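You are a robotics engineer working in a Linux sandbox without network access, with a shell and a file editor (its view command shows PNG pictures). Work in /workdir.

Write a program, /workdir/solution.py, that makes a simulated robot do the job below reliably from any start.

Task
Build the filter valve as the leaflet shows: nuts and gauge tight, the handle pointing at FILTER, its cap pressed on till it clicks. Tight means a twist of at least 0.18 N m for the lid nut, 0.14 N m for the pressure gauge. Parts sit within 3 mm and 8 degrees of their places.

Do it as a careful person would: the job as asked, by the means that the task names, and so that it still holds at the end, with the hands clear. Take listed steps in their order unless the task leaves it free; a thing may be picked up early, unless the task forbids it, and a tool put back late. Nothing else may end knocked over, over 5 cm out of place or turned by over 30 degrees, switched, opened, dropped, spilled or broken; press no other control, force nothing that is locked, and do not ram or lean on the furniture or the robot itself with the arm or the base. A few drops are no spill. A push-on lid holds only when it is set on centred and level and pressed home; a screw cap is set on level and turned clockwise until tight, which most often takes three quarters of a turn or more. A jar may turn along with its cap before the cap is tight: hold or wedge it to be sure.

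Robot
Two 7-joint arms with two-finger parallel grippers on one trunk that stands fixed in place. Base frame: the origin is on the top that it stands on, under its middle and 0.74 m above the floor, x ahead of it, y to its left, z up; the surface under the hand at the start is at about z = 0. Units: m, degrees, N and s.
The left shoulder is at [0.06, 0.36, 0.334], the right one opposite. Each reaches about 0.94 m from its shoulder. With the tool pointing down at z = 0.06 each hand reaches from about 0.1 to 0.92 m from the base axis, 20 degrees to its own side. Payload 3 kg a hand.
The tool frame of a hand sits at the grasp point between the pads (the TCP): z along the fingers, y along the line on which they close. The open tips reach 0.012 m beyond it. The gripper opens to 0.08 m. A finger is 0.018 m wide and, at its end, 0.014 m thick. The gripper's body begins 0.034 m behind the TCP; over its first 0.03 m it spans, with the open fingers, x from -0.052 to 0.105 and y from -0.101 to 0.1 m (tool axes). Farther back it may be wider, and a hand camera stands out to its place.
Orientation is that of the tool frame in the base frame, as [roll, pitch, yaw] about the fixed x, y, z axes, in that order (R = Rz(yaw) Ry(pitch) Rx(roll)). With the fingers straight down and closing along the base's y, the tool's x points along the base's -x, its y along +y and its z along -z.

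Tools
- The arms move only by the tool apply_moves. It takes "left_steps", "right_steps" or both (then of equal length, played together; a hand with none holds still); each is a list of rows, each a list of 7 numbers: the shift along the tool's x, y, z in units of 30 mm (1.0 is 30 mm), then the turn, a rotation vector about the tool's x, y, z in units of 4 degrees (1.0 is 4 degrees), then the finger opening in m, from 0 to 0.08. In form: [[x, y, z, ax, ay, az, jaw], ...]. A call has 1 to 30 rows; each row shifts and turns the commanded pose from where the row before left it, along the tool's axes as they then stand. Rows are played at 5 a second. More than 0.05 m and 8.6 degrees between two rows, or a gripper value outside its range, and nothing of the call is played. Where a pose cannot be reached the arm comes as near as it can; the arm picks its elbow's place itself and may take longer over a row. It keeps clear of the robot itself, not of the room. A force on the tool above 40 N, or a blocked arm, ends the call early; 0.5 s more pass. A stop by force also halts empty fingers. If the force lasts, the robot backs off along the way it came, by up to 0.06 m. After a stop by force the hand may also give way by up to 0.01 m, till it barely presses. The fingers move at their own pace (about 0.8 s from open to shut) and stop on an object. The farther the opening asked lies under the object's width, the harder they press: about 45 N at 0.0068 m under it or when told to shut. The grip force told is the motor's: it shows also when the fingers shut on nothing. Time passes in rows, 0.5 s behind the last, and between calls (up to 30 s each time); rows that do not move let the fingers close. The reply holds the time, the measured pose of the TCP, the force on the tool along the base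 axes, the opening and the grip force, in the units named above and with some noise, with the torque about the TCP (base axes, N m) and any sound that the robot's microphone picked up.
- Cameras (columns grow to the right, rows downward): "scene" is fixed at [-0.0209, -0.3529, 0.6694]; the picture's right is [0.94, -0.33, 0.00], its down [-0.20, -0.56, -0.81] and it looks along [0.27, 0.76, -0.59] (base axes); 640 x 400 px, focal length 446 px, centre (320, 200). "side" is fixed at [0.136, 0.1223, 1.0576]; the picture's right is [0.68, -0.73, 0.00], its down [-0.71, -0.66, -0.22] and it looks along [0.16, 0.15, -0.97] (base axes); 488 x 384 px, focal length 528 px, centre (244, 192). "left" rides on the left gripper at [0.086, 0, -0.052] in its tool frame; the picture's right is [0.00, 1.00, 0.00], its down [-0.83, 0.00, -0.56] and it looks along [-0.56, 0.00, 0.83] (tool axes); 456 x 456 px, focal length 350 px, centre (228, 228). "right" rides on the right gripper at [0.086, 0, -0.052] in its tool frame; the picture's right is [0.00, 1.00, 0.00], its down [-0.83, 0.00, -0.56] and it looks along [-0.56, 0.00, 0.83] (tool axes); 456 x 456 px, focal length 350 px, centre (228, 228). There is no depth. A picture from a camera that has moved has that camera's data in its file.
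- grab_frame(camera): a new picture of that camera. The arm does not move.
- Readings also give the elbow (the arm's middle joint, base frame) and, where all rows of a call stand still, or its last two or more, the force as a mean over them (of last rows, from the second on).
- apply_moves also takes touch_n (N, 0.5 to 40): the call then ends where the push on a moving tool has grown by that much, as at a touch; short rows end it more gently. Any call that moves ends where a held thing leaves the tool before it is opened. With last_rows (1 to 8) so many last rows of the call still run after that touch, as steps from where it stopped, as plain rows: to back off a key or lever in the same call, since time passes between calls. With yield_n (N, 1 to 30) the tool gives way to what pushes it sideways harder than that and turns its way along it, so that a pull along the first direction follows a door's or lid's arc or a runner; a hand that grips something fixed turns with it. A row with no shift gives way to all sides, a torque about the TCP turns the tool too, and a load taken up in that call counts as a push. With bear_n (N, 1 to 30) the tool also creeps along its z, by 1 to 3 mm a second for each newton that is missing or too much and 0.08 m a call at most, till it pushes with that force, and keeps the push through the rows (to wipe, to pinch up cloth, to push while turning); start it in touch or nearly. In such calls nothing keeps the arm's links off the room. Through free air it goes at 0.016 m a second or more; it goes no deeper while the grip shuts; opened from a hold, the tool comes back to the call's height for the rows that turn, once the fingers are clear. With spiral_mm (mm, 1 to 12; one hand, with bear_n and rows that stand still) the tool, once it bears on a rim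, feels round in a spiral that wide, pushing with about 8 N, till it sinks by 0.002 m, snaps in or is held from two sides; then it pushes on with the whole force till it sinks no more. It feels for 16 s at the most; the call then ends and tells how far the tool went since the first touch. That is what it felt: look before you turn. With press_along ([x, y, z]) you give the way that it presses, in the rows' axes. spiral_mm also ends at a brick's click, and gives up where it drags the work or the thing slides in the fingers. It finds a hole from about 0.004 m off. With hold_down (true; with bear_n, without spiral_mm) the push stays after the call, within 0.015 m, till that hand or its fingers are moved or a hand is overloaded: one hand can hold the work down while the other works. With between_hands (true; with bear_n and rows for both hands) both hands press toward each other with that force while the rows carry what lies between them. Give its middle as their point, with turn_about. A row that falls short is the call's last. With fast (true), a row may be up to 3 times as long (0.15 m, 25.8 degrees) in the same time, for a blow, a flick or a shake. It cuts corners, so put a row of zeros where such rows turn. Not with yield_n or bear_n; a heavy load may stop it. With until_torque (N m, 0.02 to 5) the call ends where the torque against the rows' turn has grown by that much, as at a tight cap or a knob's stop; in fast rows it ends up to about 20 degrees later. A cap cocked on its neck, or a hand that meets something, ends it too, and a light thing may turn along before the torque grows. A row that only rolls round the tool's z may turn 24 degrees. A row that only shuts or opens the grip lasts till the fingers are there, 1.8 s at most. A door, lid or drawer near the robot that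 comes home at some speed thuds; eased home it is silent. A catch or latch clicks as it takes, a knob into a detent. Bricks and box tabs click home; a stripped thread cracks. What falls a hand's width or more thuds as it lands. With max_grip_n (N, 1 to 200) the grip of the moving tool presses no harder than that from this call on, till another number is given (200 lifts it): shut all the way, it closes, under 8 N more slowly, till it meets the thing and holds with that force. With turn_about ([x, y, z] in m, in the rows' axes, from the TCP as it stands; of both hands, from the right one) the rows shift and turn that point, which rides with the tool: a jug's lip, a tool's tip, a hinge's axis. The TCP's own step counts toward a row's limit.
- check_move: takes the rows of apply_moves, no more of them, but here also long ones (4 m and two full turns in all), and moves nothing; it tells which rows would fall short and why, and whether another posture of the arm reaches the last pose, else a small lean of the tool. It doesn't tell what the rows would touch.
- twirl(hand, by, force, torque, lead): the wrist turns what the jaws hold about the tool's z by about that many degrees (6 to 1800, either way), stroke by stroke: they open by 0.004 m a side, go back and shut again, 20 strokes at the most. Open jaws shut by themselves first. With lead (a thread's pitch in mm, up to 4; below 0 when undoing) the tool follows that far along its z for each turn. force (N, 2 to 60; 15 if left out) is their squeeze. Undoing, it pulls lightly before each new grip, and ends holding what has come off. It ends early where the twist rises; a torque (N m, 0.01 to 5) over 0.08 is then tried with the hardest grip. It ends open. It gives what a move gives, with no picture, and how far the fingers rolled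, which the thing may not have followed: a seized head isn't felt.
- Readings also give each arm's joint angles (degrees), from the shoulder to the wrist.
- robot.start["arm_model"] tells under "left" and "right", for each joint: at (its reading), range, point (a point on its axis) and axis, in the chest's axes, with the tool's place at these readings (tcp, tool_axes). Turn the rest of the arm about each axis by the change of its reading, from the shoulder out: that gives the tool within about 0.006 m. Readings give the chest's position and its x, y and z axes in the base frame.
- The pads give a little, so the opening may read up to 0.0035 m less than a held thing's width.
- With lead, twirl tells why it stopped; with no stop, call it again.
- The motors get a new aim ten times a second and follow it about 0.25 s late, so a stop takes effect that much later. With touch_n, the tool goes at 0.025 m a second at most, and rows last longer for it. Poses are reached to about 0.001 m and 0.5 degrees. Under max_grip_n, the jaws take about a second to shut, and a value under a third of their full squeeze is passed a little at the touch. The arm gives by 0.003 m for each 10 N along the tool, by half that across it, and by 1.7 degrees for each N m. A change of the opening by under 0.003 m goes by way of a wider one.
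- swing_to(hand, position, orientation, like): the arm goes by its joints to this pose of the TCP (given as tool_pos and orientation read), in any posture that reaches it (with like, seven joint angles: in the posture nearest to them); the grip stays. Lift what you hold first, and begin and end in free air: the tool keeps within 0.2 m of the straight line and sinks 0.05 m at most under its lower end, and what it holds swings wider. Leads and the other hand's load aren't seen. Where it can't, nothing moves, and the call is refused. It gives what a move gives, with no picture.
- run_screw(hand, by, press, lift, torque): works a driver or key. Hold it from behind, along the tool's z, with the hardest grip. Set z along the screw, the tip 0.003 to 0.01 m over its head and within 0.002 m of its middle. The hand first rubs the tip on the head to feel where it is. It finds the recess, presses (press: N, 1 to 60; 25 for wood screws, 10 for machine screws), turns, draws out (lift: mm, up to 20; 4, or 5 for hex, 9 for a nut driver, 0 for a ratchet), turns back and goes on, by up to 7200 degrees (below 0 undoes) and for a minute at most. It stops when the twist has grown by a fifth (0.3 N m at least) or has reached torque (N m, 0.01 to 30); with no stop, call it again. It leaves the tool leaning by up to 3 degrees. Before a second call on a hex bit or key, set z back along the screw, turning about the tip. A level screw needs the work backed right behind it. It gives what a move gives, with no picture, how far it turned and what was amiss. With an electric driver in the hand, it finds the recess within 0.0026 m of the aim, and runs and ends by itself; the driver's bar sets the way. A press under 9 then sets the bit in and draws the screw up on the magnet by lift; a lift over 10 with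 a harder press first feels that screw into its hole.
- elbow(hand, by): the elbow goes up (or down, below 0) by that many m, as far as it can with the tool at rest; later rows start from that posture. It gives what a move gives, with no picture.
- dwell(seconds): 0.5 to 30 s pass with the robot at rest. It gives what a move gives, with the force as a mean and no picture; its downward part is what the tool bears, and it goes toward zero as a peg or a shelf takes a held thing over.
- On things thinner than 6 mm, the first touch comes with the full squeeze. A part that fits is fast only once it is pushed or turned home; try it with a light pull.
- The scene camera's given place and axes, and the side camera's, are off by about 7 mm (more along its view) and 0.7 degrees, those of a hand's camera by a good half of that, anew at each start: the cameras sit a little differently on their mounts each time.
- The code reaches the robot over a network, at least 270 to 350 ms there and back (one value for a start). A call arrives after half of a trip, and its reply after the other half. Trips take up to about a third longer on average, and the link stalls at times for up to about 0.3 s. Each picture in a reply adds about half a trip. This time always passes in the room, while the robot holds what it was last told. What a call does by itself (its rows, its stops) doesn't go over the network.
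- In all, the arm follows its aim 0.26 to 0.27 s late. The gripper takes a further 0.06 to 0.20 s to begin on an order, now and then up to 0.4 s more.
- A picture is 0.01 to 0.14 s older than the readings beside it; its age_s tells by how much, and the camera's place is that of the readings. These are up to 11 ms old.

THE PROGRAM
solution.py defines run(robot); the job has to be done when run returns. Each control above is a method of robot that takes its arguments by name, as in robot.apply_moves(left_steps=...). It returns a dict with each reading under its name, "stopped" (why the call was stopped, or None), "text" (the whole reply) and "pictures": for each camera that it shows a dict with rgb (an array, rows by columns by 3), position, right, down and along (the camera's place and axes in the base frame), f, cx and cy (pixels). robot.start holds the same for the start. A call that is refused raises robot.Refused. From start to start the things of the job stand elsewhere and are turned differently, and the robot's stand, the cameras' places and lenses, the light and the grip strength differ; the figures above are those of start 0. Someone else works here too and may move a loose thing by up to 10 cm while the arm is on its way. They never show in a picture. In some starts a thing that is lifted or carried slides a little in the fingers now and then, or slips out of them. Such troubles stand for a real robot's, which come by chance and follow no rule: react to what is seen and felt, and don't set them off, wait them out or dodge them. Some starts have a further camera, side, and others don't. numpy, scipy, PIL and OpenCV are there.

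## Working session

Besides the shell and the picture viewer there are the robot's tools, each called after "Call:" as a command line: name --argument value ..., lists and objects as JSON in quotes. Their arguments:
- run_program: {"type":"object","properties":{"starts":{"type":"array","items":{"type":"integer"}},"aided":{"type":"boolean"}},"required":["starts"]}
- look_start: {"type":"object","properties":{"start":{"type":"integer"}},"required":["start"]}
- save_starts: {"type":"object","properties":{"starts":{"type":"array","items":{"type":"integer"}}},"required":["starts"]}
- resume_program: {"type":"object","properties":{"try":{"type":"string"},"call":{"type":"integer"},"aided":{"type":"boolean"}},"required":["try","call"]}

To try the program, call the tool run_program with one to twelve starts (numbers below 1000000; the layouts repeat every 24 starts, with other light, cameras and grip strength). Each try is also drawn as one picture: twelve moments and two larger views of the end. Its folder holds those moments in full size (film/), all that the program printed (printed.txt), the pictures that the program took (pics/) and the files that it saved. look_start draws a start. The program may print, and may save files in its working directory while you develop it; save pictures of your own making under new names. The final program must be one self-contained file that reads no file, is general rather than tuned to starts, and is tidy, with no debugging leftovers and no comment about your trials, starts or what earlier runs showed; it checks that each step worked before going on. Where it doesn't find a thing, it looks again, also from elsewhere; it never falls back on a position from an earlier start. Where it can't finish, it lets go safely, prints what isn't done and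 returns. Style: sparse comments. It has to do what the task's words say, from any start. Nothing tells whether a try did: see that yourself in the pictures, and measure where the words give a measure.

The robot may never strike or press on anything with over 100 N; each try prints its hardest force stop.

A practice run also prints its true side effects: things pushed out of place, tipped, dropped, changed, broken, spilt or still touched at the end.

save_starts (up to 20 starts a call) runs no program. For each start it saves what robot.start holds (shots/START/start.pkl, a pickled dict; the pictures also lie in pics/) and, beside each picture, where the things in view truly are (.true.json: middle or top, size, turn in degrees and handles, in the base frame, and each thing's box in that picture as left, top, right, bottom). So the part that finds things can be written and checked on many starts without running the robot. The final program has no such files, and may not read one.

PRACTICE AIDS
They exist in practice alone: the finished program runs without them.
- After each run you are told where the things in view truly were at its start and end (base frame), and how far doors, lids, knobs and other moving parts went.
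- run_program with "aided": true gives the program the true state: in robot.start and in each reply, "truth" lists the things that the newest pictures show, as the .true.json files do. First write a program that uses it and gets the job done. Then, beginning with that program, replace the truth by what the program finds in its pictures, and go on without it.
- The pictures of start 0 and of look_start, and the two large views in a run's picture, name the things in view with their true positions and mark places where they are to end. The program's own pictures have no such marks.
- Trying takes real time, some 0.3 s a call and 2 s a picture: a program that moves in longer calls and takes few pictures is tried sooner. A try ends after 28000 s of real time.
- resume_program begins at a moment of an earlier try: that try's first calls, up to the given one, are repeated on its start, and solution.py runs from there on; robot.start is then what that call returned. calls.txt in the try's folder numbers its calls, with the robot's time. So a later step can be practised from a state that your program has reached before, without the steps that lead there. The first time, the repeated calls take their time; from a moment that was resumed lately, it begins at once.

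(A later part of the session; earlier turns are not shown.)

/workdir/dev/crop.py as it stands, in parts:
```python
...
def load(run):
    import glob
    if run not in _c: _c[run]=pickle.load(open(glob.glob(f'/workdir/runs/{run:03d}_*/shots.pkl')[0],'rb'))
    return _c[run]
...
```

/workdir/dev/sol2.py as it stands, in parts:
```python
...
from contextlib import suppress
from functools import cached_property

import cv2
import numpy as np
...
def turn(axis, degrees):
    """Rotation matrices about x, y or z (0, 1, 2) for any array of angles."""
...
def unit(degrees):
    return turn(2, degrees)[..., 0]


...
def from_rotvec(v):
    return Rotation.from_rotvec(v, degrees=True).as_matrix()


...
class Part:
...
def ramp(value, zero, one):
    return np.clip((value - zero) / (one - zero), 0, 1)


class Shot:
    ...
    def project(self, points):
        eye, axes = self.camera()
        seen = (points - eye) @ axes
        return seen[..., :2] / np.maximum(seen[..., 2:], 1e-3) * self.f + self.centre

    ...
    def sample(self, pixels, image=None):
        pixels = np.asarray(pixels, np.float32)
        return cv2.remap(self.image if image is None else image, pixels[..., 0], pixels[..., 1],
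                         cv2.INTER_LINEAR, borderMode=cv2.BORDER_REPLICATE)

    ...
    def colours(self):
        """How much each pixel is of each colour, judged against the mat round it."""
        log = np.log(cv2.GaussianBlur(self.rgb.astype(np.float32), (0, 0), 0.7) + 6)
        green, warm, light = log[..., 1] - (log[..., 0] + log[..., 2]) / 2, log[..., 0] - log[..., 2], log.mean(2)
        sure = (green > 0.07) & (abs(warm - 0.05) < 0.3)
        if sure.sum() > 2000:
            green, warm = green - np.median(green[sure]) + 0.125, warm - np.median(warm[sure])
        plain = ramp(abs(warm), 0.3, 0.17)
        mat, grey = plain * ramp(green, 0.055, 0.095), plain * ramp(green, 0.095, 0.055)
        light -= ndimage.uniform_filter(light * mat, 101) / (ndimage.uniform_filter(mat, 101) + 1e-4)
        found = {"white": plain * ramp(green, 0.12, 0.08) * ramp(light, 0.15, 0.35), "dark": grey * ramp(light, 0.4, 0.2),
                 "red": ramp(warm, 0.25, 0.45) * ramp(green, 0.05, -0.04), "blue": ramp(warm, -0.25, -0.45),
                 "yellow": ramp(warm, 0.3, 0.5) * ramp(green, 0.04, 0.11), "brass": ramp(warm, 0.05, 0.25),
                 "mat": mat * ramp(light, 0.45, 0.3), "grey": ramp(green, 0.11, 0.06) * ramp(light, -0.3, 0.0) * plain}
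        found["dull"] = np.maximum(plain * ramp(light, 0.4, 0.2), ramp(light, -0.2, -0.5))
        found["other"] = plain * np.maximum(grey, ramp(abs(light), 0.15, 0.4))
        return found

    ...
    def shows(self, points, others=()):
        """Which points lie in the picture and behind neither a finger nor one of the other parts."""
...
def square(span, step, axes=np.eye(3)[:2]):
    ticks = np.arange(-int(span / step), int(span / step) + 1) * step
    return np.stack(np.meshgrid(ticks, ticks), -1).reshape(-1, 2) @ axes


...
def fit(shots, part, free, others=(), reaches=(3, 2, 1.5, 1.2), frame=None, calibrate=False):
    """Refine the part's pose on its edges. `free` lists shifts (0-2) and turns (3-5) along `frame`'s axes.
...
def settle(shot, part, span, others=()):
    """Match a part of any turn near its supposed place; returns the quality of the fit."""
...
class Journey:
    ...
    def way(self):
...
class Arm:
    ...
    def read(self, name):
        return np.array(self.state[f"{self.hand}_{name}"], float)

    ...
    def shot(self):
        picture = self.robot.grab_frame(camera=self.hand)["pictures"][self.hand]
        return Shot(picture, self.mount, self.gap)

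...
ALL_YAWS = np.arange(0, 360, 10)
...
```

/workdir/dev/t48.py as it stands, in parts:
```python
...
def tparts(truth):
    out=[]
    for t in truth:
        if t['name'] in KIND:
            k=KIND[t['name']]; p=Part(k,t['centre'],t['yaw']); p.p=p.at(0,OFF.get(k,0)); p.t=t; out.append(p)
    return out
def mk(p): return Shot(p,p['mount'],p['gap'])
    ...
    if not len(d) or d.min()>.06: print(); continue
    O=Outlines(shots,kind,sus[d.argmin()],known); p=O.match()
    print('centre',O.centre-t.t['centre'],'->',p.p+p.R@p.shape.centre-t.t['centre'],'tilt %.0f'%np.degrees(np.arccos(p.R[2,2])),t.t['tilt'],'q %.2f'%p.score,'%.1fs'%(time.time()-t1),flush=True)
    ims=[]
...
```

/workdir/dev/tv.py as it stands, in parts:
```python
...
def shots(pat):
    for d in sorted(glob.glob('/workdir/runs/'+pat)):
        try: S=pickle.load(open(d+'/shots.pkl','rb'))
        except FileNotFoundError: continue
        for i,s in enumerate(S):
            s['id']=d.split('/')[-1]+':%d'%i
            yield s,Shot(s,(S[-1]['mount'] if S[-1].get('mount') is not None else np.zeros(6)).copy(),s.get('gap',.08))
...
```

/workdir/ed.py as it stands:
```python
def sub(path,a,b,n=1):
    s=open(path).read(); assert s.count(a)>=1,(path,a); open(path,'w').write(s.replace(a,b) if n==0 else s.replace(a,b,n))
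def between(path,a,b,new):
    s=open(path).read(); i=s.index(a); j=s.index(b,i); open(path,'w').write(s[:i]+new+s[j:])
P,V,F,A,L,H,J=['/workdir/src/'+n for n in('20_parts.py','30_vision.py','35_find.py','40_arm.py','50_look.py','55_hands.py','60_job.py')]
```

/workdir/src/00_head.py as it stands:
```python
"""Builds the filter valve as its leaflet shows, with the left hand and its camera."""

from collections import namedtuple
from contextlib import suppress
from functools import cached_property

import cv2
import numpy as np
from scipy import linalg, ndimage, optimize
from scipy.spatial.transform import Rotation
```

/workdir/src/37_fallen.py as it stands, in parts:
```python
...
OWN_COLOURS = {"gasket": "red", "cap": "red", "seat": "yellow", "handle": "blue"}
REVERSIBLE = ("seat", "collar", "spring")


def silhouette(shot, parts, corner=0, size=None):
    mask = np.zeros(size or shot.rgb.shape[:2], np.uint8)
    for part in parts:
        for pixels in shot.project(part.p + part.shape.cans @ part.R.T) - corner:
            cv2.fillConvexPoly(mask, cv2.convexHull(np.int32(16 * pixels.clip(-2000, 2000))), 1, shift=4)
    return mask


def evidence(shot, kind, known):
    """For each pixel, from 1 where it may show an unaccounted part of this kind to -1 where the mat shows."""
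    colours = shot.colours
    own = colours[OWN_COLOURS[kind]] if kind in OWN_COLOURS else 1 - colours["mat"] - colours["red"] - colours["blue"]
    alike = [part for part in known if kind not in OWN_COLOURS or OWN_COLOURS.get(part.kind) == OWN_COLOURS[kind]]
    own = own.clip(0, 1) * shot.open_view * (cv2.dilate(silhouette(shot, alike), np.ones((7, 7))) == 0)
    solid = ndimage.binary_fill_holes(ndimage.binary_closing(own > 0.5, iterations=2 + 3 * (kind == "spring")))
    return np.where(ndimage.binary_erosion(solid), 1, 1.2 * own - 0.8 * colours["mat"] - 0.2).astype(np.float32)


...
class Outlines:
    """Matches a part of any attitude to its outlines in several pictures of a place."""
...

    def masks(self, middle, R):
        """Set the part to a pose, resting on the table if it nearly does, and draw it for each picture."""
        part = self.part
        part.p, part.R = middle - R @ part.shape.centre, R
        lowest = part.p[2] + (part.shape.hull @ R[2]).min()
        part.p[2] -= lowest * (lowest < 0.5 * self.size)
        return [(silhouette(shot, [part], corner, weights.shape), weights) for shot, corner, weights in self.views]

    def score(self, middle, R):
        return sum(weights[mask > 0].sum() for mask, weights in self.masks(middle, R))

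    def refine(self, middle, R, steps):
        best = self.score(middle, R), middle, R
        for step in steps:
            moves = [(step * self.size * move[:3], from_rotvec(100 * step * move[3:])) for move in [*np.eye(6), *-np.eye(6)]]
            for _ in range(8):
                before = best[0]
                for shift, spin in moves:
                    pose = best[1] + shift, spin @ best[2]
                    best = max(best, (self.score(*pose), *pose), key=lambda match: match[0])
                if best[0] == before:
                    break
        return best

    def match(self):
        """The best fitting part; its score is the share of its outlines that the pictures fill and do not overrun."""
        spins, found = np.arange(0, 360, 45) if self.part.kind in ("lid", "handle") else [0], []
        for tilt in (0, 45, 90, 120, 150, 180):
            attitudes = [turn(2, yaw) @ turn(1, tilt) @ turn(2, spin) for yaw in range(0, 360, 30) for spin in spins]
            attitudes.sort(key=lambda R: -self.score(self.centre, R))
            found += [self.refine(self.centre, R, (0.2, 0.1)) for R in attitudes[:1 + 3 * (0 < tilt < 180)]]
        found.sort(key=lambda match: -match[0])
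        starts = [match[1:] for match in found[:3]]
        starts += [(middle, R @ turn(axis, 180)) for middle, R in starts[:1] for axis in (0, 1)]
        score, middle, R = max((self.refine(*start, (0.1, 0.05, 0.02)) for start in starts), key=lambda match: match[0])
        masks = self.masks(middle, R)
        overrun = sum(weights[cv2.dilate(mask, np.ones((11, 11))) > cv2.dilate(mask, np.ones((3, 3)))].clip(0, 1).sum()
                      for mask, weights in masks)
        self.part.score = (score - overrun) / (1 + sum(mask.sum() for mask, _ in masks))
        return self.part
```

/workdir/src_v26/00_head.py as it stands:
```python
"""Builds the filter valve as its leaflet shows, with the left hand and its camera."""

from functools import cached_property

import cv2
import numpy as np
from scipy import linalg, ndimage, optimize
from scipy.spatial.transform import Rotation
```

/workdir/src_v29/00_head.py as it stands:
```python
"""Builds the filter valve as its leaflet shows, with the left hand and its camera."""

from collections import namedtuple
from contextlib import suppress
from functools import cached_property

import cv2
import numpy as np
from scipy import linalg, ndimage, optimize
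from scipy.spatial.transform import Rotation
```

View /workdir/v.png

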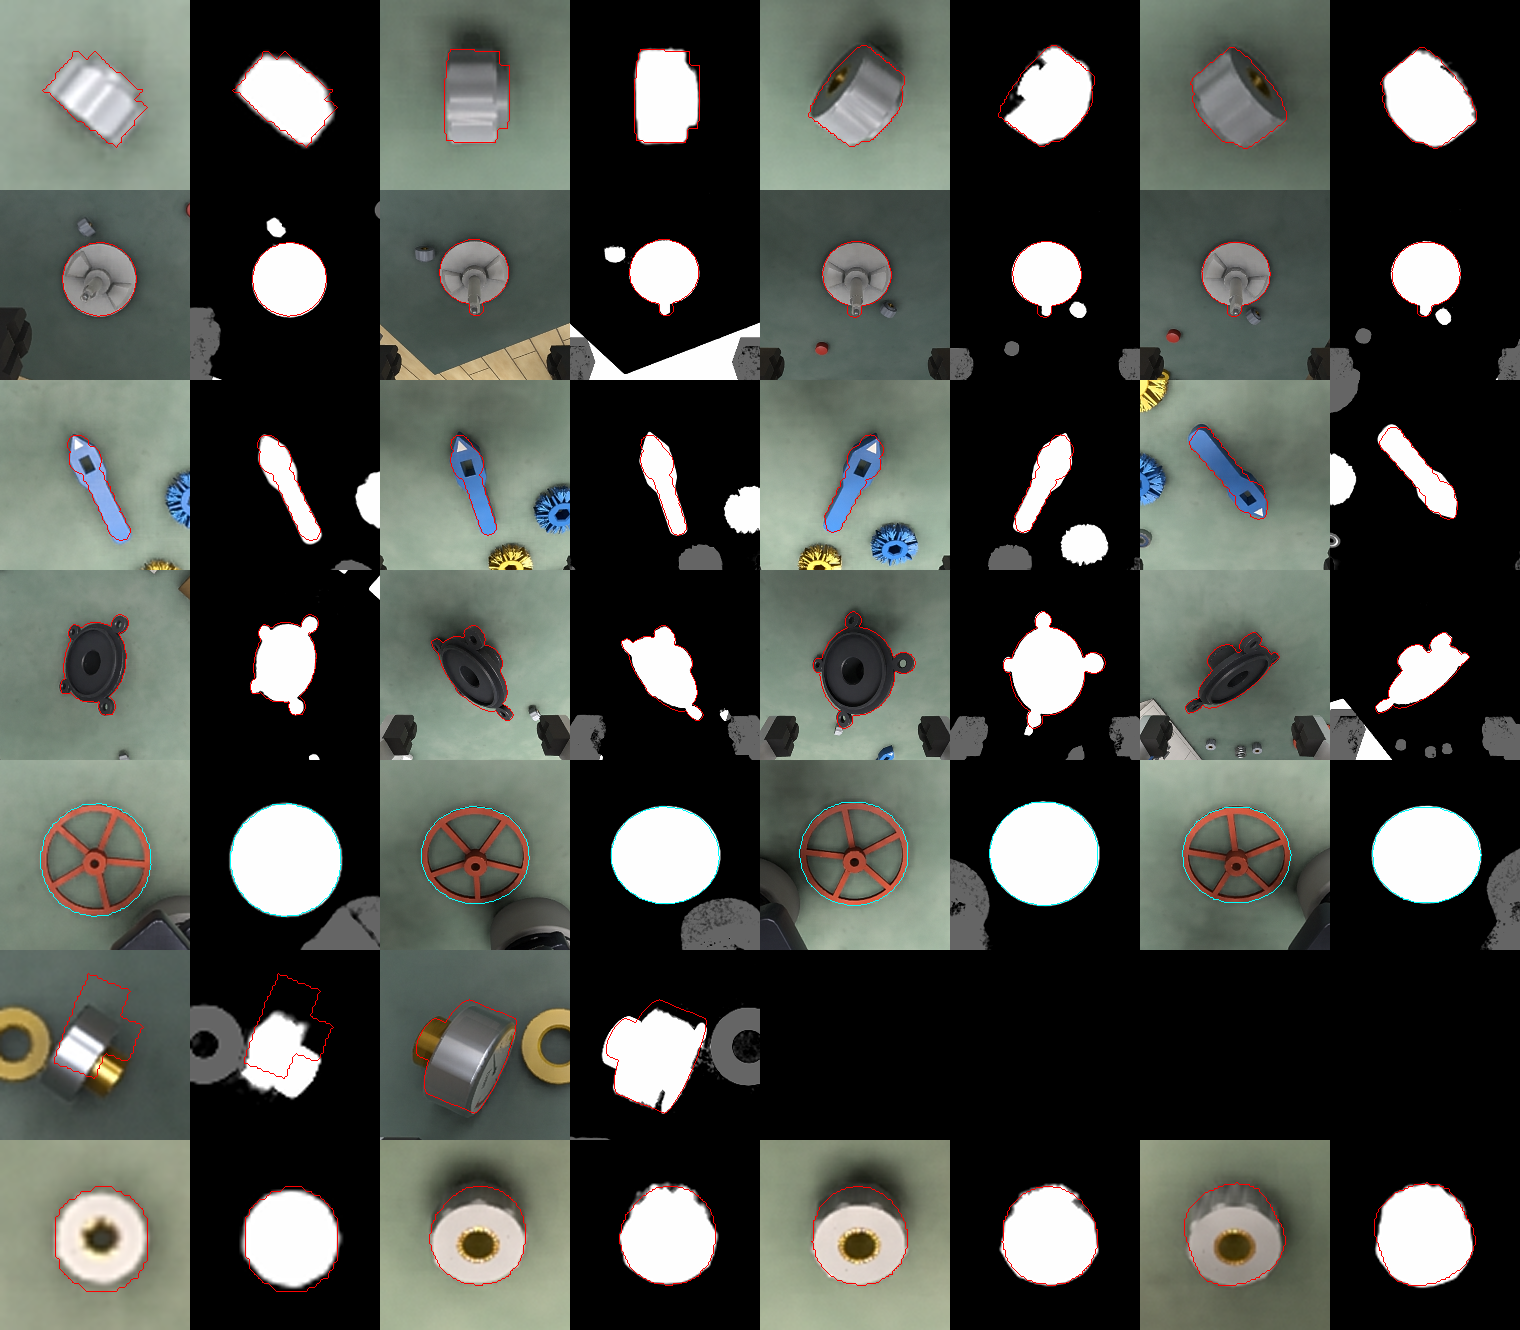

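```bash
cd /workdir; cat > e.py <<'E'
from ed import *
X='/workdir/src/37_fallen.py'
sub(X,'''REVERSIBLE = ("seat", "collar", "spring")
''','''# The tilts at which a part can come to rest; rings and the spring are the same either way up.
STANCES = {"nut": (0, 90, 180), "gauge": (0, 90, 180), "cap": (0, 90), "seat": (0, 90), "collar": (0, 90), "spring": (0, 90),
           "rotor": (0, 118), "lid": (0, 134), "gasket": (0, 166), "handle": (0,)}
''')
s=open(X).read(); s=s[:s.index('    def masks(self')]+'''    def masks(self, middle, R):
        self.part.p, self.part.R = middle - R @ self.part.shape.centre, R
        return [(silhouette(shot, [self.part], corner, weights.shape), weights) for shot, corner, weights in self.views]

    def score(self, middle, R, resting):
        """How well a pose fits, with the part on the table or at least not in it."""
        lowest = middle[2] + ((self.part.shape.hull - self.part.shape.centre) @ R[2]).min()
        middle = middle - [0, 0, lowest if resting else min(lowest, 0)]
        return sum(weights[mask > 0].sum() for mask, weights in self.masks(middle, R)), middle, R

    def refine(self, best, free):
        for step in (0.2, 0.1, 0.05, 0.02):
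            moves = [(step * self.size * way[:3], from_rotvec(100 * step * way[3:])) for way in [*np.eye(6)[free], *-np.eye(6)[free]]]
            for _ in range(8):
                before = best[0]
                for shift, spin in moves:
                    best = max(best, self.score(best[1] + shift, spin @ best[2], 2 not in free), key=itemgetter(0))
                if best[0] == before:
                    break
        return best

    def match(self):
        """The best fitting part; its score is the share of its outlines that the pictures fill and do not overrun."""
        found, handicap = [], 0.03 * sum(weights.clip(0, 1)[mask > 0].sum() for mask, weights in self.masks(self.centre, np.eye(3)))
        for tilt in STANCES[self.part.kind]:
            spins = range(0, 360, 45) if self.part.kind == "lid" and tilt else [0]
            attitudes = [turn(2, yaw) @ turn(1, tilt) @ turn(2, spin) for yaw in range(0, 360, 20) for spin in spins]
            for rank, free in enumerate(([0, 1, 5], [0, 1, 2, 5])):
                starts = sorted((self.score(self.centre, R, not rank) for R in attitudes), key=itemgetter(0))
                for start in starts[-5 if tilt or self.part.kind == "handle" else -1:]:
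                    match = self.refine(start, free)
                    found.append((match[0] - 2 * rank * handicap, match))
        for _, start in sorted(found, key=itemgetter(0))[-2:]:
            match = self.refine(start, list(range(6)))
            found.append((match[0] - 3 * handicap, match))
        score, middle, R = max(found, key=itemgetter(0))[1]
        masks = self.masks(middle, R)
        overrun = sum(weights[cv2.dilate(mask, np.ones((11, 11))) > cv2.dilate(mask, np.ones((3, 3)))].clip(0, 1).sum()
                      for mask, weights in masks)
        self.part.score = (score - overrun) / (1 + sum(mask.sum() for mask, _ in masks))
        self.found = found
        return self.part


def unevenness(shot, cap):
    """How much the brightness varies over the end taken for the cap's top; the open end shows its hole."""
    face = square(0.0085, 0.0005)
    face = face[np.linalg.norm(face, axis=1) < 0.0085]
    light = np.log(shot.sample(shot.project(cap.p + (face + [0, 0, cap.shape.height]) @ cap.R.T)[None])[0].mean(1))
    plane = face + [0, 0, 1]
    return np.ptp(np.percentile(light - plane @ np.linalg.lstsq(plane, light, rcond=None)[0], [3, 97]))
'''
open(X,'w').write(s)
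sub('src/00_head.py','from functools import cached_property\n','from functools import cached_property\nfrom operator import itemgetter\n')
sub('dev/t48.py',"'%.1fs'%(time.time()-t1),flush=True)","'%.1fs'%(time.time()-t1),sorted({(round(float(f[0]/max(g[0] for g in O.found)),2),round(float(np.degrees(np.arccos(f[1][2][2,2]))))) for f in O.found})[::-1][:6],[round(float(unevenness(s,p)),3) for s in shots] if kind=='cap' else '',flush=True)")
E
python e.py; cat src/*.py > dev/sol2.py; cd dev;  OMP_NUM_THREADS=1 python t48.py 0 1 2 3 4 6;  OMP_NUM_THREADS=1 python t48.py 7 8 9 10 11 12 13
```

```text
0 32 nut suspects [0.001 0.304] 0.2s 7 41 cap suspects [0.001] 0.2s centre [ 0.    -0.001 -0.002] -> [ 0.001 -0.     0.   ] tilt 90 86 q 0.95 0.6s [(1.0, 90), (0.95, 95), (0.95, 85), (0.94, 90), (0.61, 0), (0.56, 0)] [0.328, 0.18, 0.192, 0.33]
8 41 gauge suspects [0.001 0.143] 0.2s /workdir/dev/t48.py:28: RuntimeWarning: invalid value encountered in arccos
  print('centre',O.centre-t.t['centre'],'->',p.p+p.R@p.shape.centre-t.t['centre'],'tilt %.0f'%np.degrees(np.arccos(p.R[2,2])),t.t['tilt'],'q %.2f'%p.score,'%.1fs'%(time.time()-t1),sorted({(round(float(f[0]/max(g[0] for g in O.found)),2),round(float(np.degrees(np.arccos(f[1][2][2,2]))))) for f in O.found})[::-1][:6],[round(float(unevenness(s,p)),3) for s in shots] if kind=='cap' else '',flush=True)
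Traceback (most recent call last):
  File "/workdir/dev/t48.py", line 28, in <module>
    print('centre',O.centre-t.t['centre'],'->',p.p+p.R@p.shape.centre-t.t['centre'],'tilt %.0f'%np.degrees(np.arccos(p.R[2,2])),t.t['tilt'],'q %.2f'%p.score,'%.1fs'%(time.time()-t1),sorted({(round(float(f[0]/max(g[0] for g in O.found)),2),round(float(np.degrees(np.arccos(f[1][2][2,2]))))) for f in O.found})[::-1][:6],[round(float(unevenness(s,p)),3) for s in shots] if kind=='cap' else '',flush=True)
                                                                                                                                                                                                                                               ~~~~~^^^^^^^^^^^^^^^^^^^^^^^^^^^^^^^^^^^^^^^^^^^^
ValueError: cannot convert float NaN to integer
/workdir/dev/t48.py:28: RuntimeWarning: invalid value encountered in arccos
  print('centre',O.centre-t.t['centre'],'->',p.p+p.R@p.shape.centre-t.t['centre'],'tilt %.0f'%np.degrees(np.arccos(p.R[2,2])),t.t['tilt'],'q %.2f'%p.score,'%.1fs'%(time.time()-t1),sorted({(round(float(f[0]/max(g[0] for g in O.found)),2),round(float(np.degrees(np.arccos(f[1][2][2,2]))))) for f in O.found})[::-1][:6],[round(float(unevenness(s,p)),3) for s in shots] if kind=='cap' else '',flush=True)
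Traceback (most recent call last):
  File "/workdir/dev/t48.py", line 28, in <module>
    print('centre',O.centre-t.t['centre'],'->',p.p+p.R@p.shape.centre-t.t['centre'],'tilt %.0f'%np.degrees(np.arccos(p.R[2,2])),t.t['tilt'],'q %.2f'%p.score,'%.1fs'%(time.time()-t1),sorted({(round(float(f[0]/max(g[0] for g in O.found)),2),round(float(np.degrees(np.arccos(f[1][2][2,2]))))) for f in O.found})[::-1][:6],[round(float(unevenness(s,p)),3) for s in shots] if kind=='cap' else '',flush=True)
                                                                                                                                                                                                                                               ~~~~~^^^^^^^^^^^^^^^^^^^^^^^^^^^^^^^^^^^^^^^^^^^^
ValueError: cannot convert float NaN to integer
```

View /workdir/v.png

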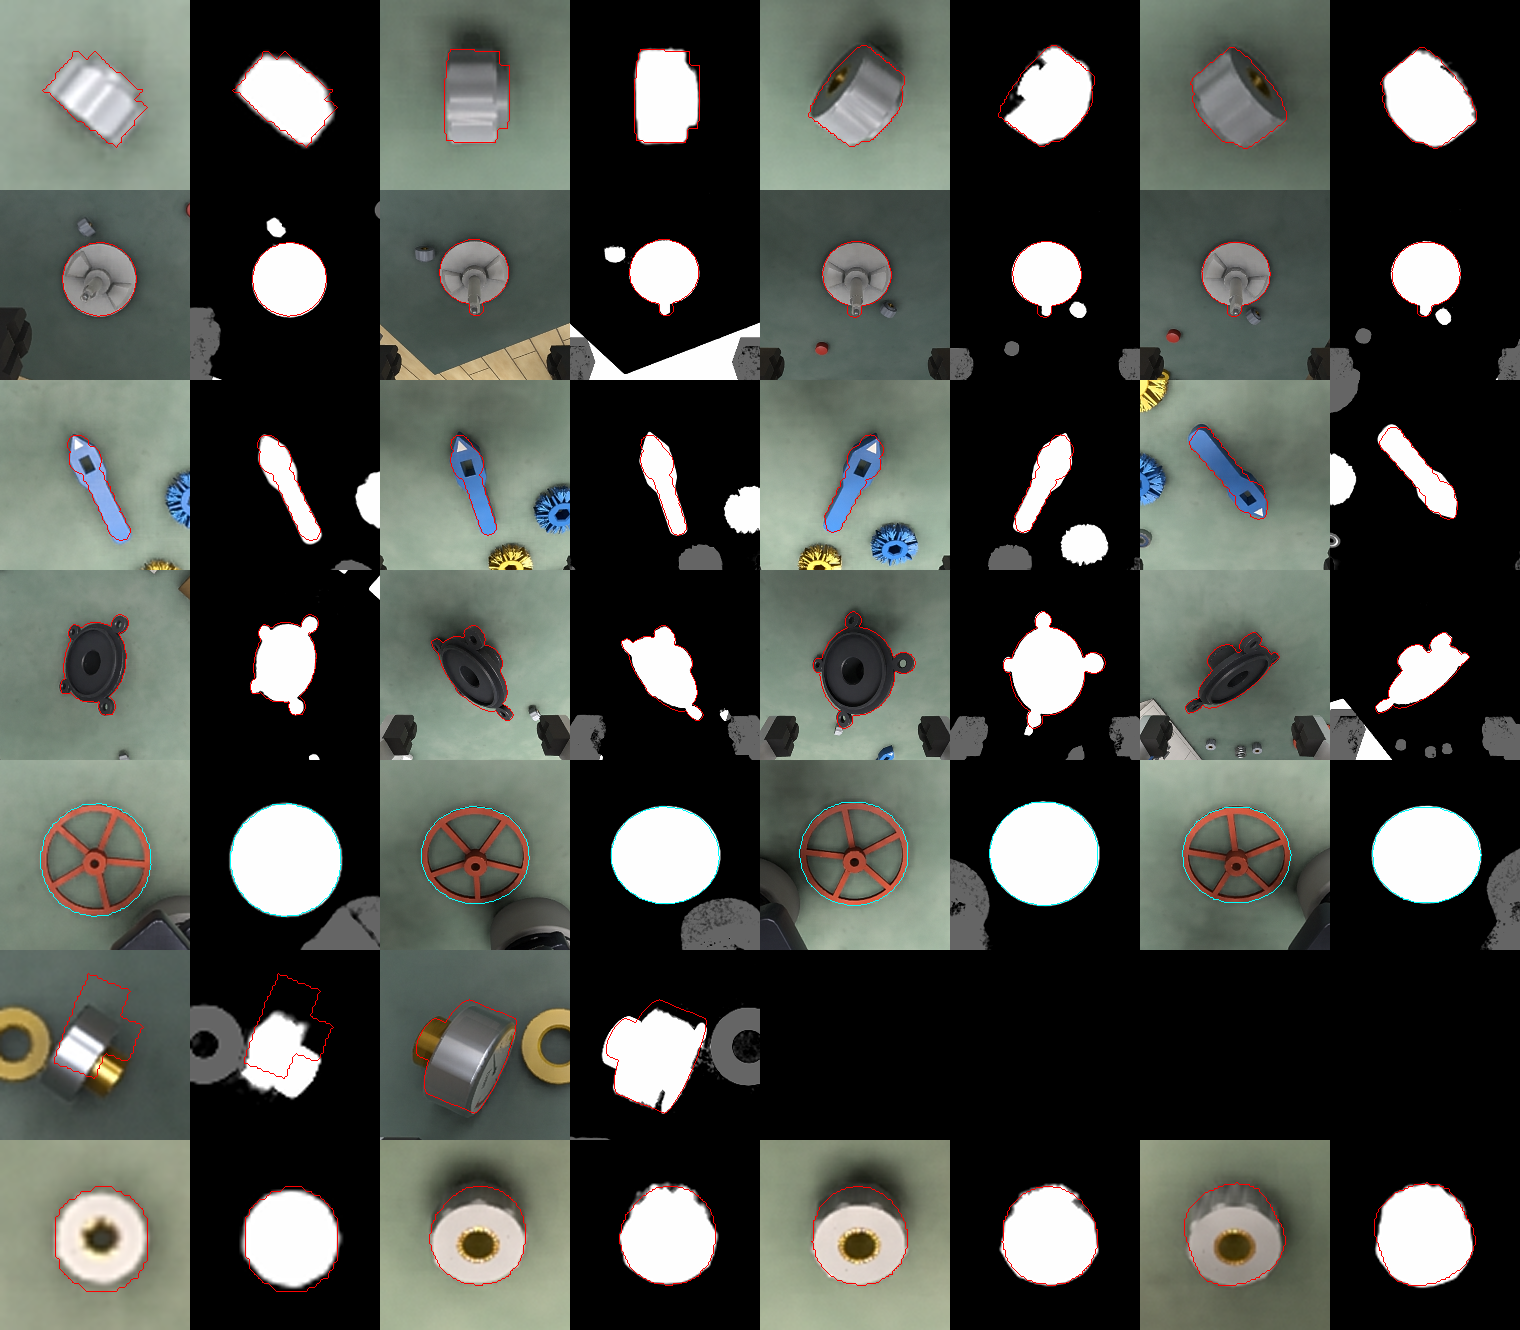

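```bash
cd /workdir; sed -i 's/np.arccos(f\[1\]\[2\]\[2,2\])/np.arccos(f[1][2][2,2].clip(-1,1))/; s/np.arccos(p.R\[2,2\])/np.arccos(p.R[2,2].clip(-1,1))/' dev/t48.py; cd dev;  OMP_NUM_THREADS=1 python t48.py 0 1 2 3 4 6;  OMP_NUM_THREADS=1 python t48.py 7 8 9 10 11 12 13; cat k1.txt | tail -n +4
```

```text
0 32 nut suspects [0.001 0.304] 0.2s centre [-0.001 -0.     0.   ] -> [-0. -0.  0.] tilt 90 90 q 0.79 0.8s [(1.0, 90), (0.95, 90), (0.94, 90), (0.92, 94), (0.88, 90), (0.69, 0)] 
1 32 rotor suspects [0.016 0.169 0.202 0.276 0.289] 0.2s centre [-0.002 -0.001 -0.012] -> [-0.     0.001  0.   ] tilt 0 0 q 0.95 1.0s [(1.0, 0), (0.95, 0), (0.92, 0), (0.55, 118), (0.54, 118), (0.5, 118)] 
2 32 handle suspects [0.004 0.102] 0.1s centre [ 0.006  0.004 -0.012] -> [-0.002 -0.002  0.   ] tilt 0 0 q 0.91 0.9s [(1.0, 0), (0.98, 6), (0.96, 0), (0.85, 0), (0.83, 0)] 
3 32 lid suspects [0.005 0.177 0.26 ] 0.1s centre [-0.005  0.002 -0.018] -> [ 0.002 -0.001  0.002] tilt 134 136 q 0.86 1.3s [(1.0, 134), (0.96, 134), (0.93, 134), (0.87, 134), (0.86, 134), (0.83, 134)] 
4 32 gasket suspects [0.] 0.1s centre [ 0.001  0.    -0.012] -> [-0.     0.001 -0.   ] tilt 0 0 q 0.99 0.8s [(1.0, 0), (0.95, 0), (0.92, 0), (0.89, 166), (0.83, 166)] 
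6 41 nut suspects [0.001 0.222] 0.1s centre [-0.001  0.001  0.004] -> [-0.  0.  0.] tilt 0 0 q 0.85 0.7s [(1.0, 0), (0.95, 180), (0.95, 90), (0.95, 0), (0.93, 164), (0.92, 2)] 
7 41 cap suspects [0.001] 0.2s centre [ 0.    -0.001 -0.002] -> [ 0.001 -0.     0.   ] tilt 90 86 q 0.95 0.5s [(1.0, 90), (0.95, 95), (0.95, 85), (0.94, 90), (0.61, 0), (0.56, 0)] [0.328, 0.18, 0.192, 0.33]
8 41 gauge suspects [0.001 0.143] 0.2s centre [-0.001 -0.001  0.012] -> [-0.004 -0.     0.006] tilt 90 0 q 0.69 0.9s [(1.0, 90), (0.96, 90), (0.95, 0), (0.94, 90), (0.93, 78), (0.88, 180)] 
9 41 spring suspects [0.001 0.246 0.259 0.321] 0.2s centre [-0.001  0.001 -0.   ] -> [ 0. -0. -0.] tilt 0 180 q 0.75 0.5s [(1.0, 0), (0.94, 90), (0.93, 0), (0.92, 90), (0.9, 0), (0.87, 90)] 
10 41 rotor suspects [0.033 0.347 0.41 ] 0.1s centre [-0.025 -0.019  0.012] -> [0.    0.    0.002] tilt 118 118 q 0.89 1.1s [(1.0, 118), (0.96, 118), (0.94, 118), (0.26, 0), (0.21, 0), (0.07, 118)] 
11 41 lid suspects [0.015 0.312 0.36 ] 0.1s centre [ 0.008 -0.008 -0.024] -> [ 0.001 -0.001 -0.   ] tilt 134 132 q 0.79 1.4s [(1.0, 134), (0.98, 129), (0.96, 134), (0.91, 134), (0.87, 134), (0.84, 134)] 
12 41 gasket suspects [0.    0.281] 0.1s centre [-0.005 -0.002 -0.012] -> [ 0. -0. -0.] tilt 0 0 q 0.83 0.9s [(1.0, 0), (0.95, 0), (0.92, 0), (0.88, 166), (0.83, 166)] 
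13 41 seat suspects [0.002 0.147 0.155 0.298] 0.2s centre [ 0.     0.    -0.004] -> [ 0. -0.  0.] tilt 0 0 q 0.98 0.6s [(1.0, 0), (0.96, 0), (0.93, 2), (0.55, 90), (0.5, 90)] 
5 [0.38 0.6 ] rot:11/22°/21; sea:4/38°/25; spring-tilt50 spr:10/1°/20; MOVE[0.36 0.1 ] -45 MOVE[0.36 0.1 ] 149 gauge-tilt26 collar-tilt10 col:13/5°/20; swings 194 52s
22 [0.32 0.64] gasket-tilt10 gas:13/1°/14; rotor-tilt10 rot:15/8°/21; spring-tilt50 2:11/7°/16; 3:10/1°/13; MOVE[0.3  0.04] -45 MOVE[0.3  0.04] 165 collar-tilt50 col:7/31°/36; handle-tilt15 cap:11/8°/20; swings 208 61s
16 [0.35 0.28] seat-tilt20 2:11/6°/14; MOVE[0.31 0.04] -45 MOVE[0.3  0.04] 165 gauge-tilt20 handle-tilt8 swings 182 50s
10 [0.38 0.57] spring-tilt50 1:4/16°/31; MOVE[0.44 0.23] -29 MOVE[0.44 0.23] 135 gauge-tilt20 collar-tilt10 col:12/3°/20; handle-tilt8 swings 173 48s
```

View /workdir/v.png

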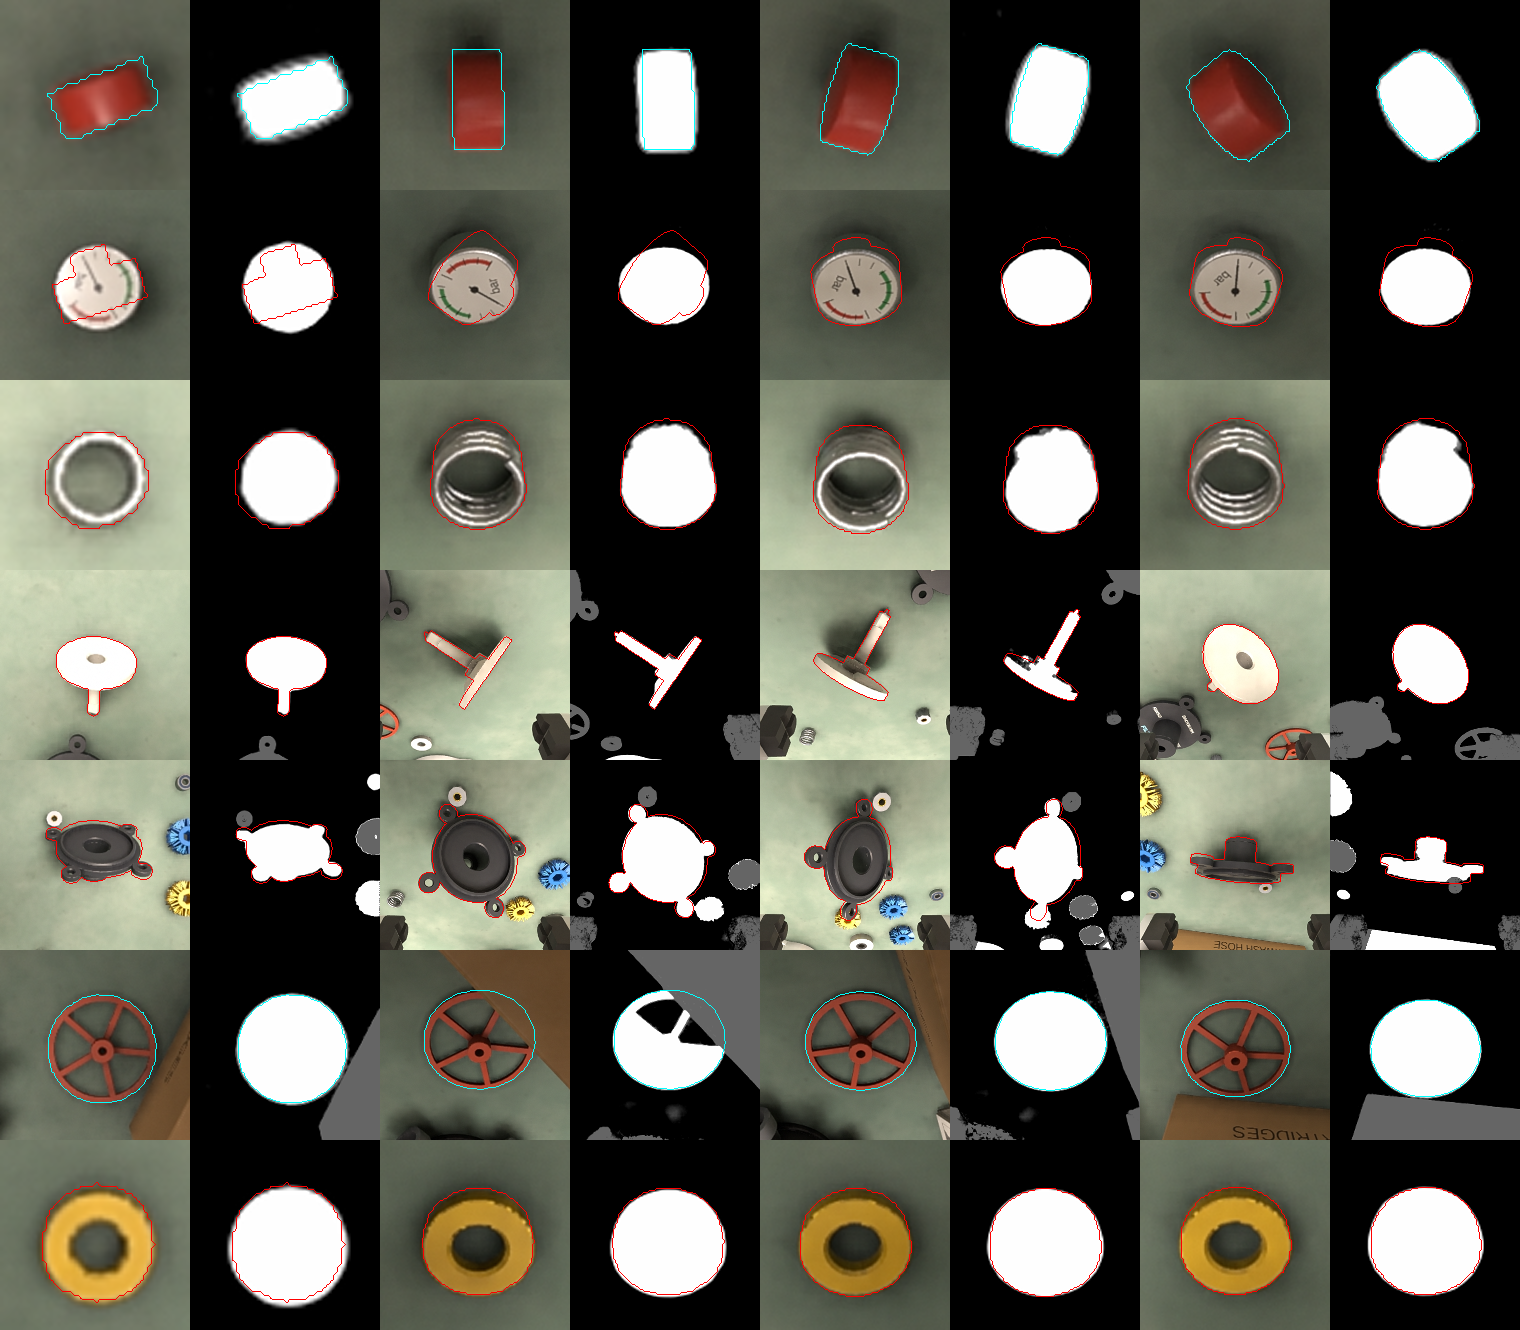

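```bash
cd /workdir; cat > e.py <<'E'
from ed import *
X='/workdir/src/37_fallen.py'
sub(V,'''        found["other"] =''','''        found["lit mat"] = found["mat"] * ramp(light, -0.3, -0.1)
        found["other"] =''')
sub(X,'1.2 * own - 0.8 * colours["mat"] - 0.2','1.25 * own - 0.75 * colours["lit mat"] - 0.25')
sub('dev/t48.py',"    O=Outlines(","    u=Part(kind,sus[d.argmin()]); settle(shots[1],u,.4*u.shape.size+.005,known); print('EDGE %.2f'%fit(shots[1:],u,u.freedom,known),end=' ')\n    O=Outlines(")
E
python e.py; cat src/*.py > dev/sol2.py; cd dev;  OMP_NUM_THREADS=1 python t48.py 1 2 3 4 7 10 11 12 13 | cut -c1-250;  OMP_NUM_THREADS=1 python t48.py 0 5 6 8 9; cat > t49.py <<'E'
from t48 import *
import glob
for f in sorted(glob.glob('/workdir/runs/02[1-9]*/shots.pkl')):
    S=pickle.load(open(f,'rb')); out=[]
    for s in S:
        if s.get('truth') and s.get('mount') is not None and s['mount'].any() and 'gap' in s:
            for p in tparts(s['truth']):
                if p.kind=='cap' and p.t['tilt']==0 and p.t['centre'][2]<.01 and s.get('held')!='cap':
                    sh=mk(s); d=np.linalg.norm(sh.given[0]-p.p)
                    if d<.3 and sh.shows(p.p+.02*unit(ALL_YAWS)).all():
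                        q=settle(sh,p,.003); out.append((round(d,2),round(q,2),round(float(unevenness(sh,p)),3)))
    print(f[14:25],[tuple(map(float,o)) for o in out[:8]])
E
OMP_NUM_THREADS=1 python t49.py
```

```text
1 32 rotor suspects [0.016 0.169 0.202 0.276 0.289] 0.2s EDGE 0.65 centre [-0.002 -0.001 -0.012] -> [-0.     0.001  0.   ] tilt 0 0 q 0.96 1.4s [(1.0, 0), (0.95, 0), (0.92, 0), (0.58, 118), (0.57, 118), (0.52, 118)] 
2 32 handle suspects [0.004 0.102] 0.2s EDGE 0.98 centre [ 0.006  0.004 -0.012] -> [-0.002 -0.002  0.   ] tilt 0 0 q 0.91 1.1s [(1.0, 0), (0.99, 6), (0.97, 0), (0.87, 0), (0.85, 0)] 
3 32 lid suspects [0.005 0.177 0.26 ] 0.1s EDGE 0.11 centre [-0.005  0.002 -0.018] -> [ 0.002 -0.001  0.002] tilt 134 136 q 0.88 1.6s [(1.0, 134), (0.96, 134), (0.93, 134), (0.87, 134), (0.86, 134), (0.84, 134)] 
4 32 gasket suspects [0.] 0.1s EDGE 0.95 centre [ 0.001  0.    -0.012] -> [-0.     0.001 -0.   ] tilt 0 0 q 0.99 1.1s [(1.0, 0), (0.95, 0), (0.92, 0), (0.89, 166), (0.83, 166)] 
7 41 cap suspects [0.001] 0.2s EDGE 0.10 centre [ 0.    -0.001 -0.002] -> [ 0.001 -0.     0.   ] tilt 90 86 q 0.95 0.6s [(1.0, 90), (0.94, 95), (0.94, 90), (0.94, 85), (0.74, 0), (0.73, 0)] [0.328, 0.18, 0.192, 0.33]
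10 41 rotor suspects [0.033 0.346 0.41 ] 0.1s EDGE 0.13 centre [-0.025 -0.019  0.012] -> [0.    0.001 0.002] tilt 118 118 q 0.88 1.4s [(1.0, 118), (0.96, 118), (0.94, 118), (0.44, 0), (0.4, 0), (0.18, 118)] 
11 41 lid suspects [0.015 0.312 0.36 ] 0.1s EDGE 0.14 centre [ 0.008 -0.008 -0.024] -> [ 0.001 -0.    -0.   ] tilt 134 132 q 0.82 1.6s [(1.0, 134), (0.96, 134), (0.96, 129), (0.91, 134), (0.87, 134), (0.85, 134)] 
12 41 gasket suspects [0.    0.281] 0.1s EDGE 0.91 centre [-0.005 -0.002 -0.012] -> [ 0. -0. -0.] tilt 0 0 q 0.84 1.0s [(1.0, 0), (0.95, 0), (0.92, 0), (0.89, 166), (0.83, 166)] 
13 41 seat suspects [0.002 0.147 0.155 0.298] 0.2s EDGE 0.81 centre [ 0.     0.    -0.004] -> [0. 0. 0.] tilt 0 0 q 0.98 0.6s [(1.0, 0), (0.96, 0), (0.93, 0), (0.56, 90), (0.51, 90)] 
0 32 nut suspects [0.001 0.303] 0.1s EDGE 0.24 centre [-0.001 -0.     0.   ] -> [-0. -0.  0.] tilt 90 90 q 0.85 0.7s [(1.0, 90), (0.94, 90), (0.91, 93), (0.89, 90), (0.82, 0), (0.78, 180)] 
5 32 gauge suspects [0.003 0.228] 0.2s EDGE 0.29 centre [-0.     0.011 -0.018] -> [-0.001  0.015  0.   ] tilt 90 90 q 0.68 0.4s [(1.0, 90), (0.94, 180), (0.94, 90), (0.91, 91), (0.9, 90), (0.87, 180)] 
6 41 nut suspects [0.001 0.222] 0.2s EDGE 0.69 centre [-0.001  0.001  0.004] -> [-0.  0.  0.] tilt 0 0 q 0.90 0.7s [(1.0, 0), (0.94, 180), (0.94, 0), (0.93, 90), (0.92, 180), (0.91, 180)] 
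8 41 gauge suspects [0.001 0.143] 0.1s EDGE 0.65 centre [-0.     0.001  0.012] -> [-0.004  0.002  0.006] tilt 90 0 q 0.73 1.0s [(1.0, 90), (1.0, 0), (0.94, 180), (0.94, 90), (0.93, 180), (0.93, 90)] 
9 41 spring suspects [0.001 0.246 0.259 0.321] 0.2s EDGE 0.62 centre [-0.001  0.001 -0.   ] -> [ 0. -0. -0.] tilt 0 180 q 0.80 0.6s [(1.0, 0), (0.94, 0), (0.9, 90), (0.9, 0), (0.89, 90), (0.84, 90)] 
021_start1/ []
021_start12 []
021_start20 []
021_start23 []
021_start6/ []
021_start8/ []
022_start14 []
022_start2/ []
022_start5/ []
022_start8/ [(0.25, 0.85, 0.044)]
025_start21 [(0.3, 0.49, 0.199)]
025_start4/ []
026_start21 [(0.3, 0.89, 0.056)]
026_start28 [(0.21, 0.93, 0.058)]
026_start45 [(0.15, 0.75, 0.058)]
026_start52 [(0.18, 0.78, 0.038)]
029_start25 []
029_start32 [(0.16, 0.93, 0.244)]
029_start41 [(0.16, 0.85, 0.212)]
029_start47 [(0.22, 0.88, 0.033), (0.15, 0.84, 0.038)]
```

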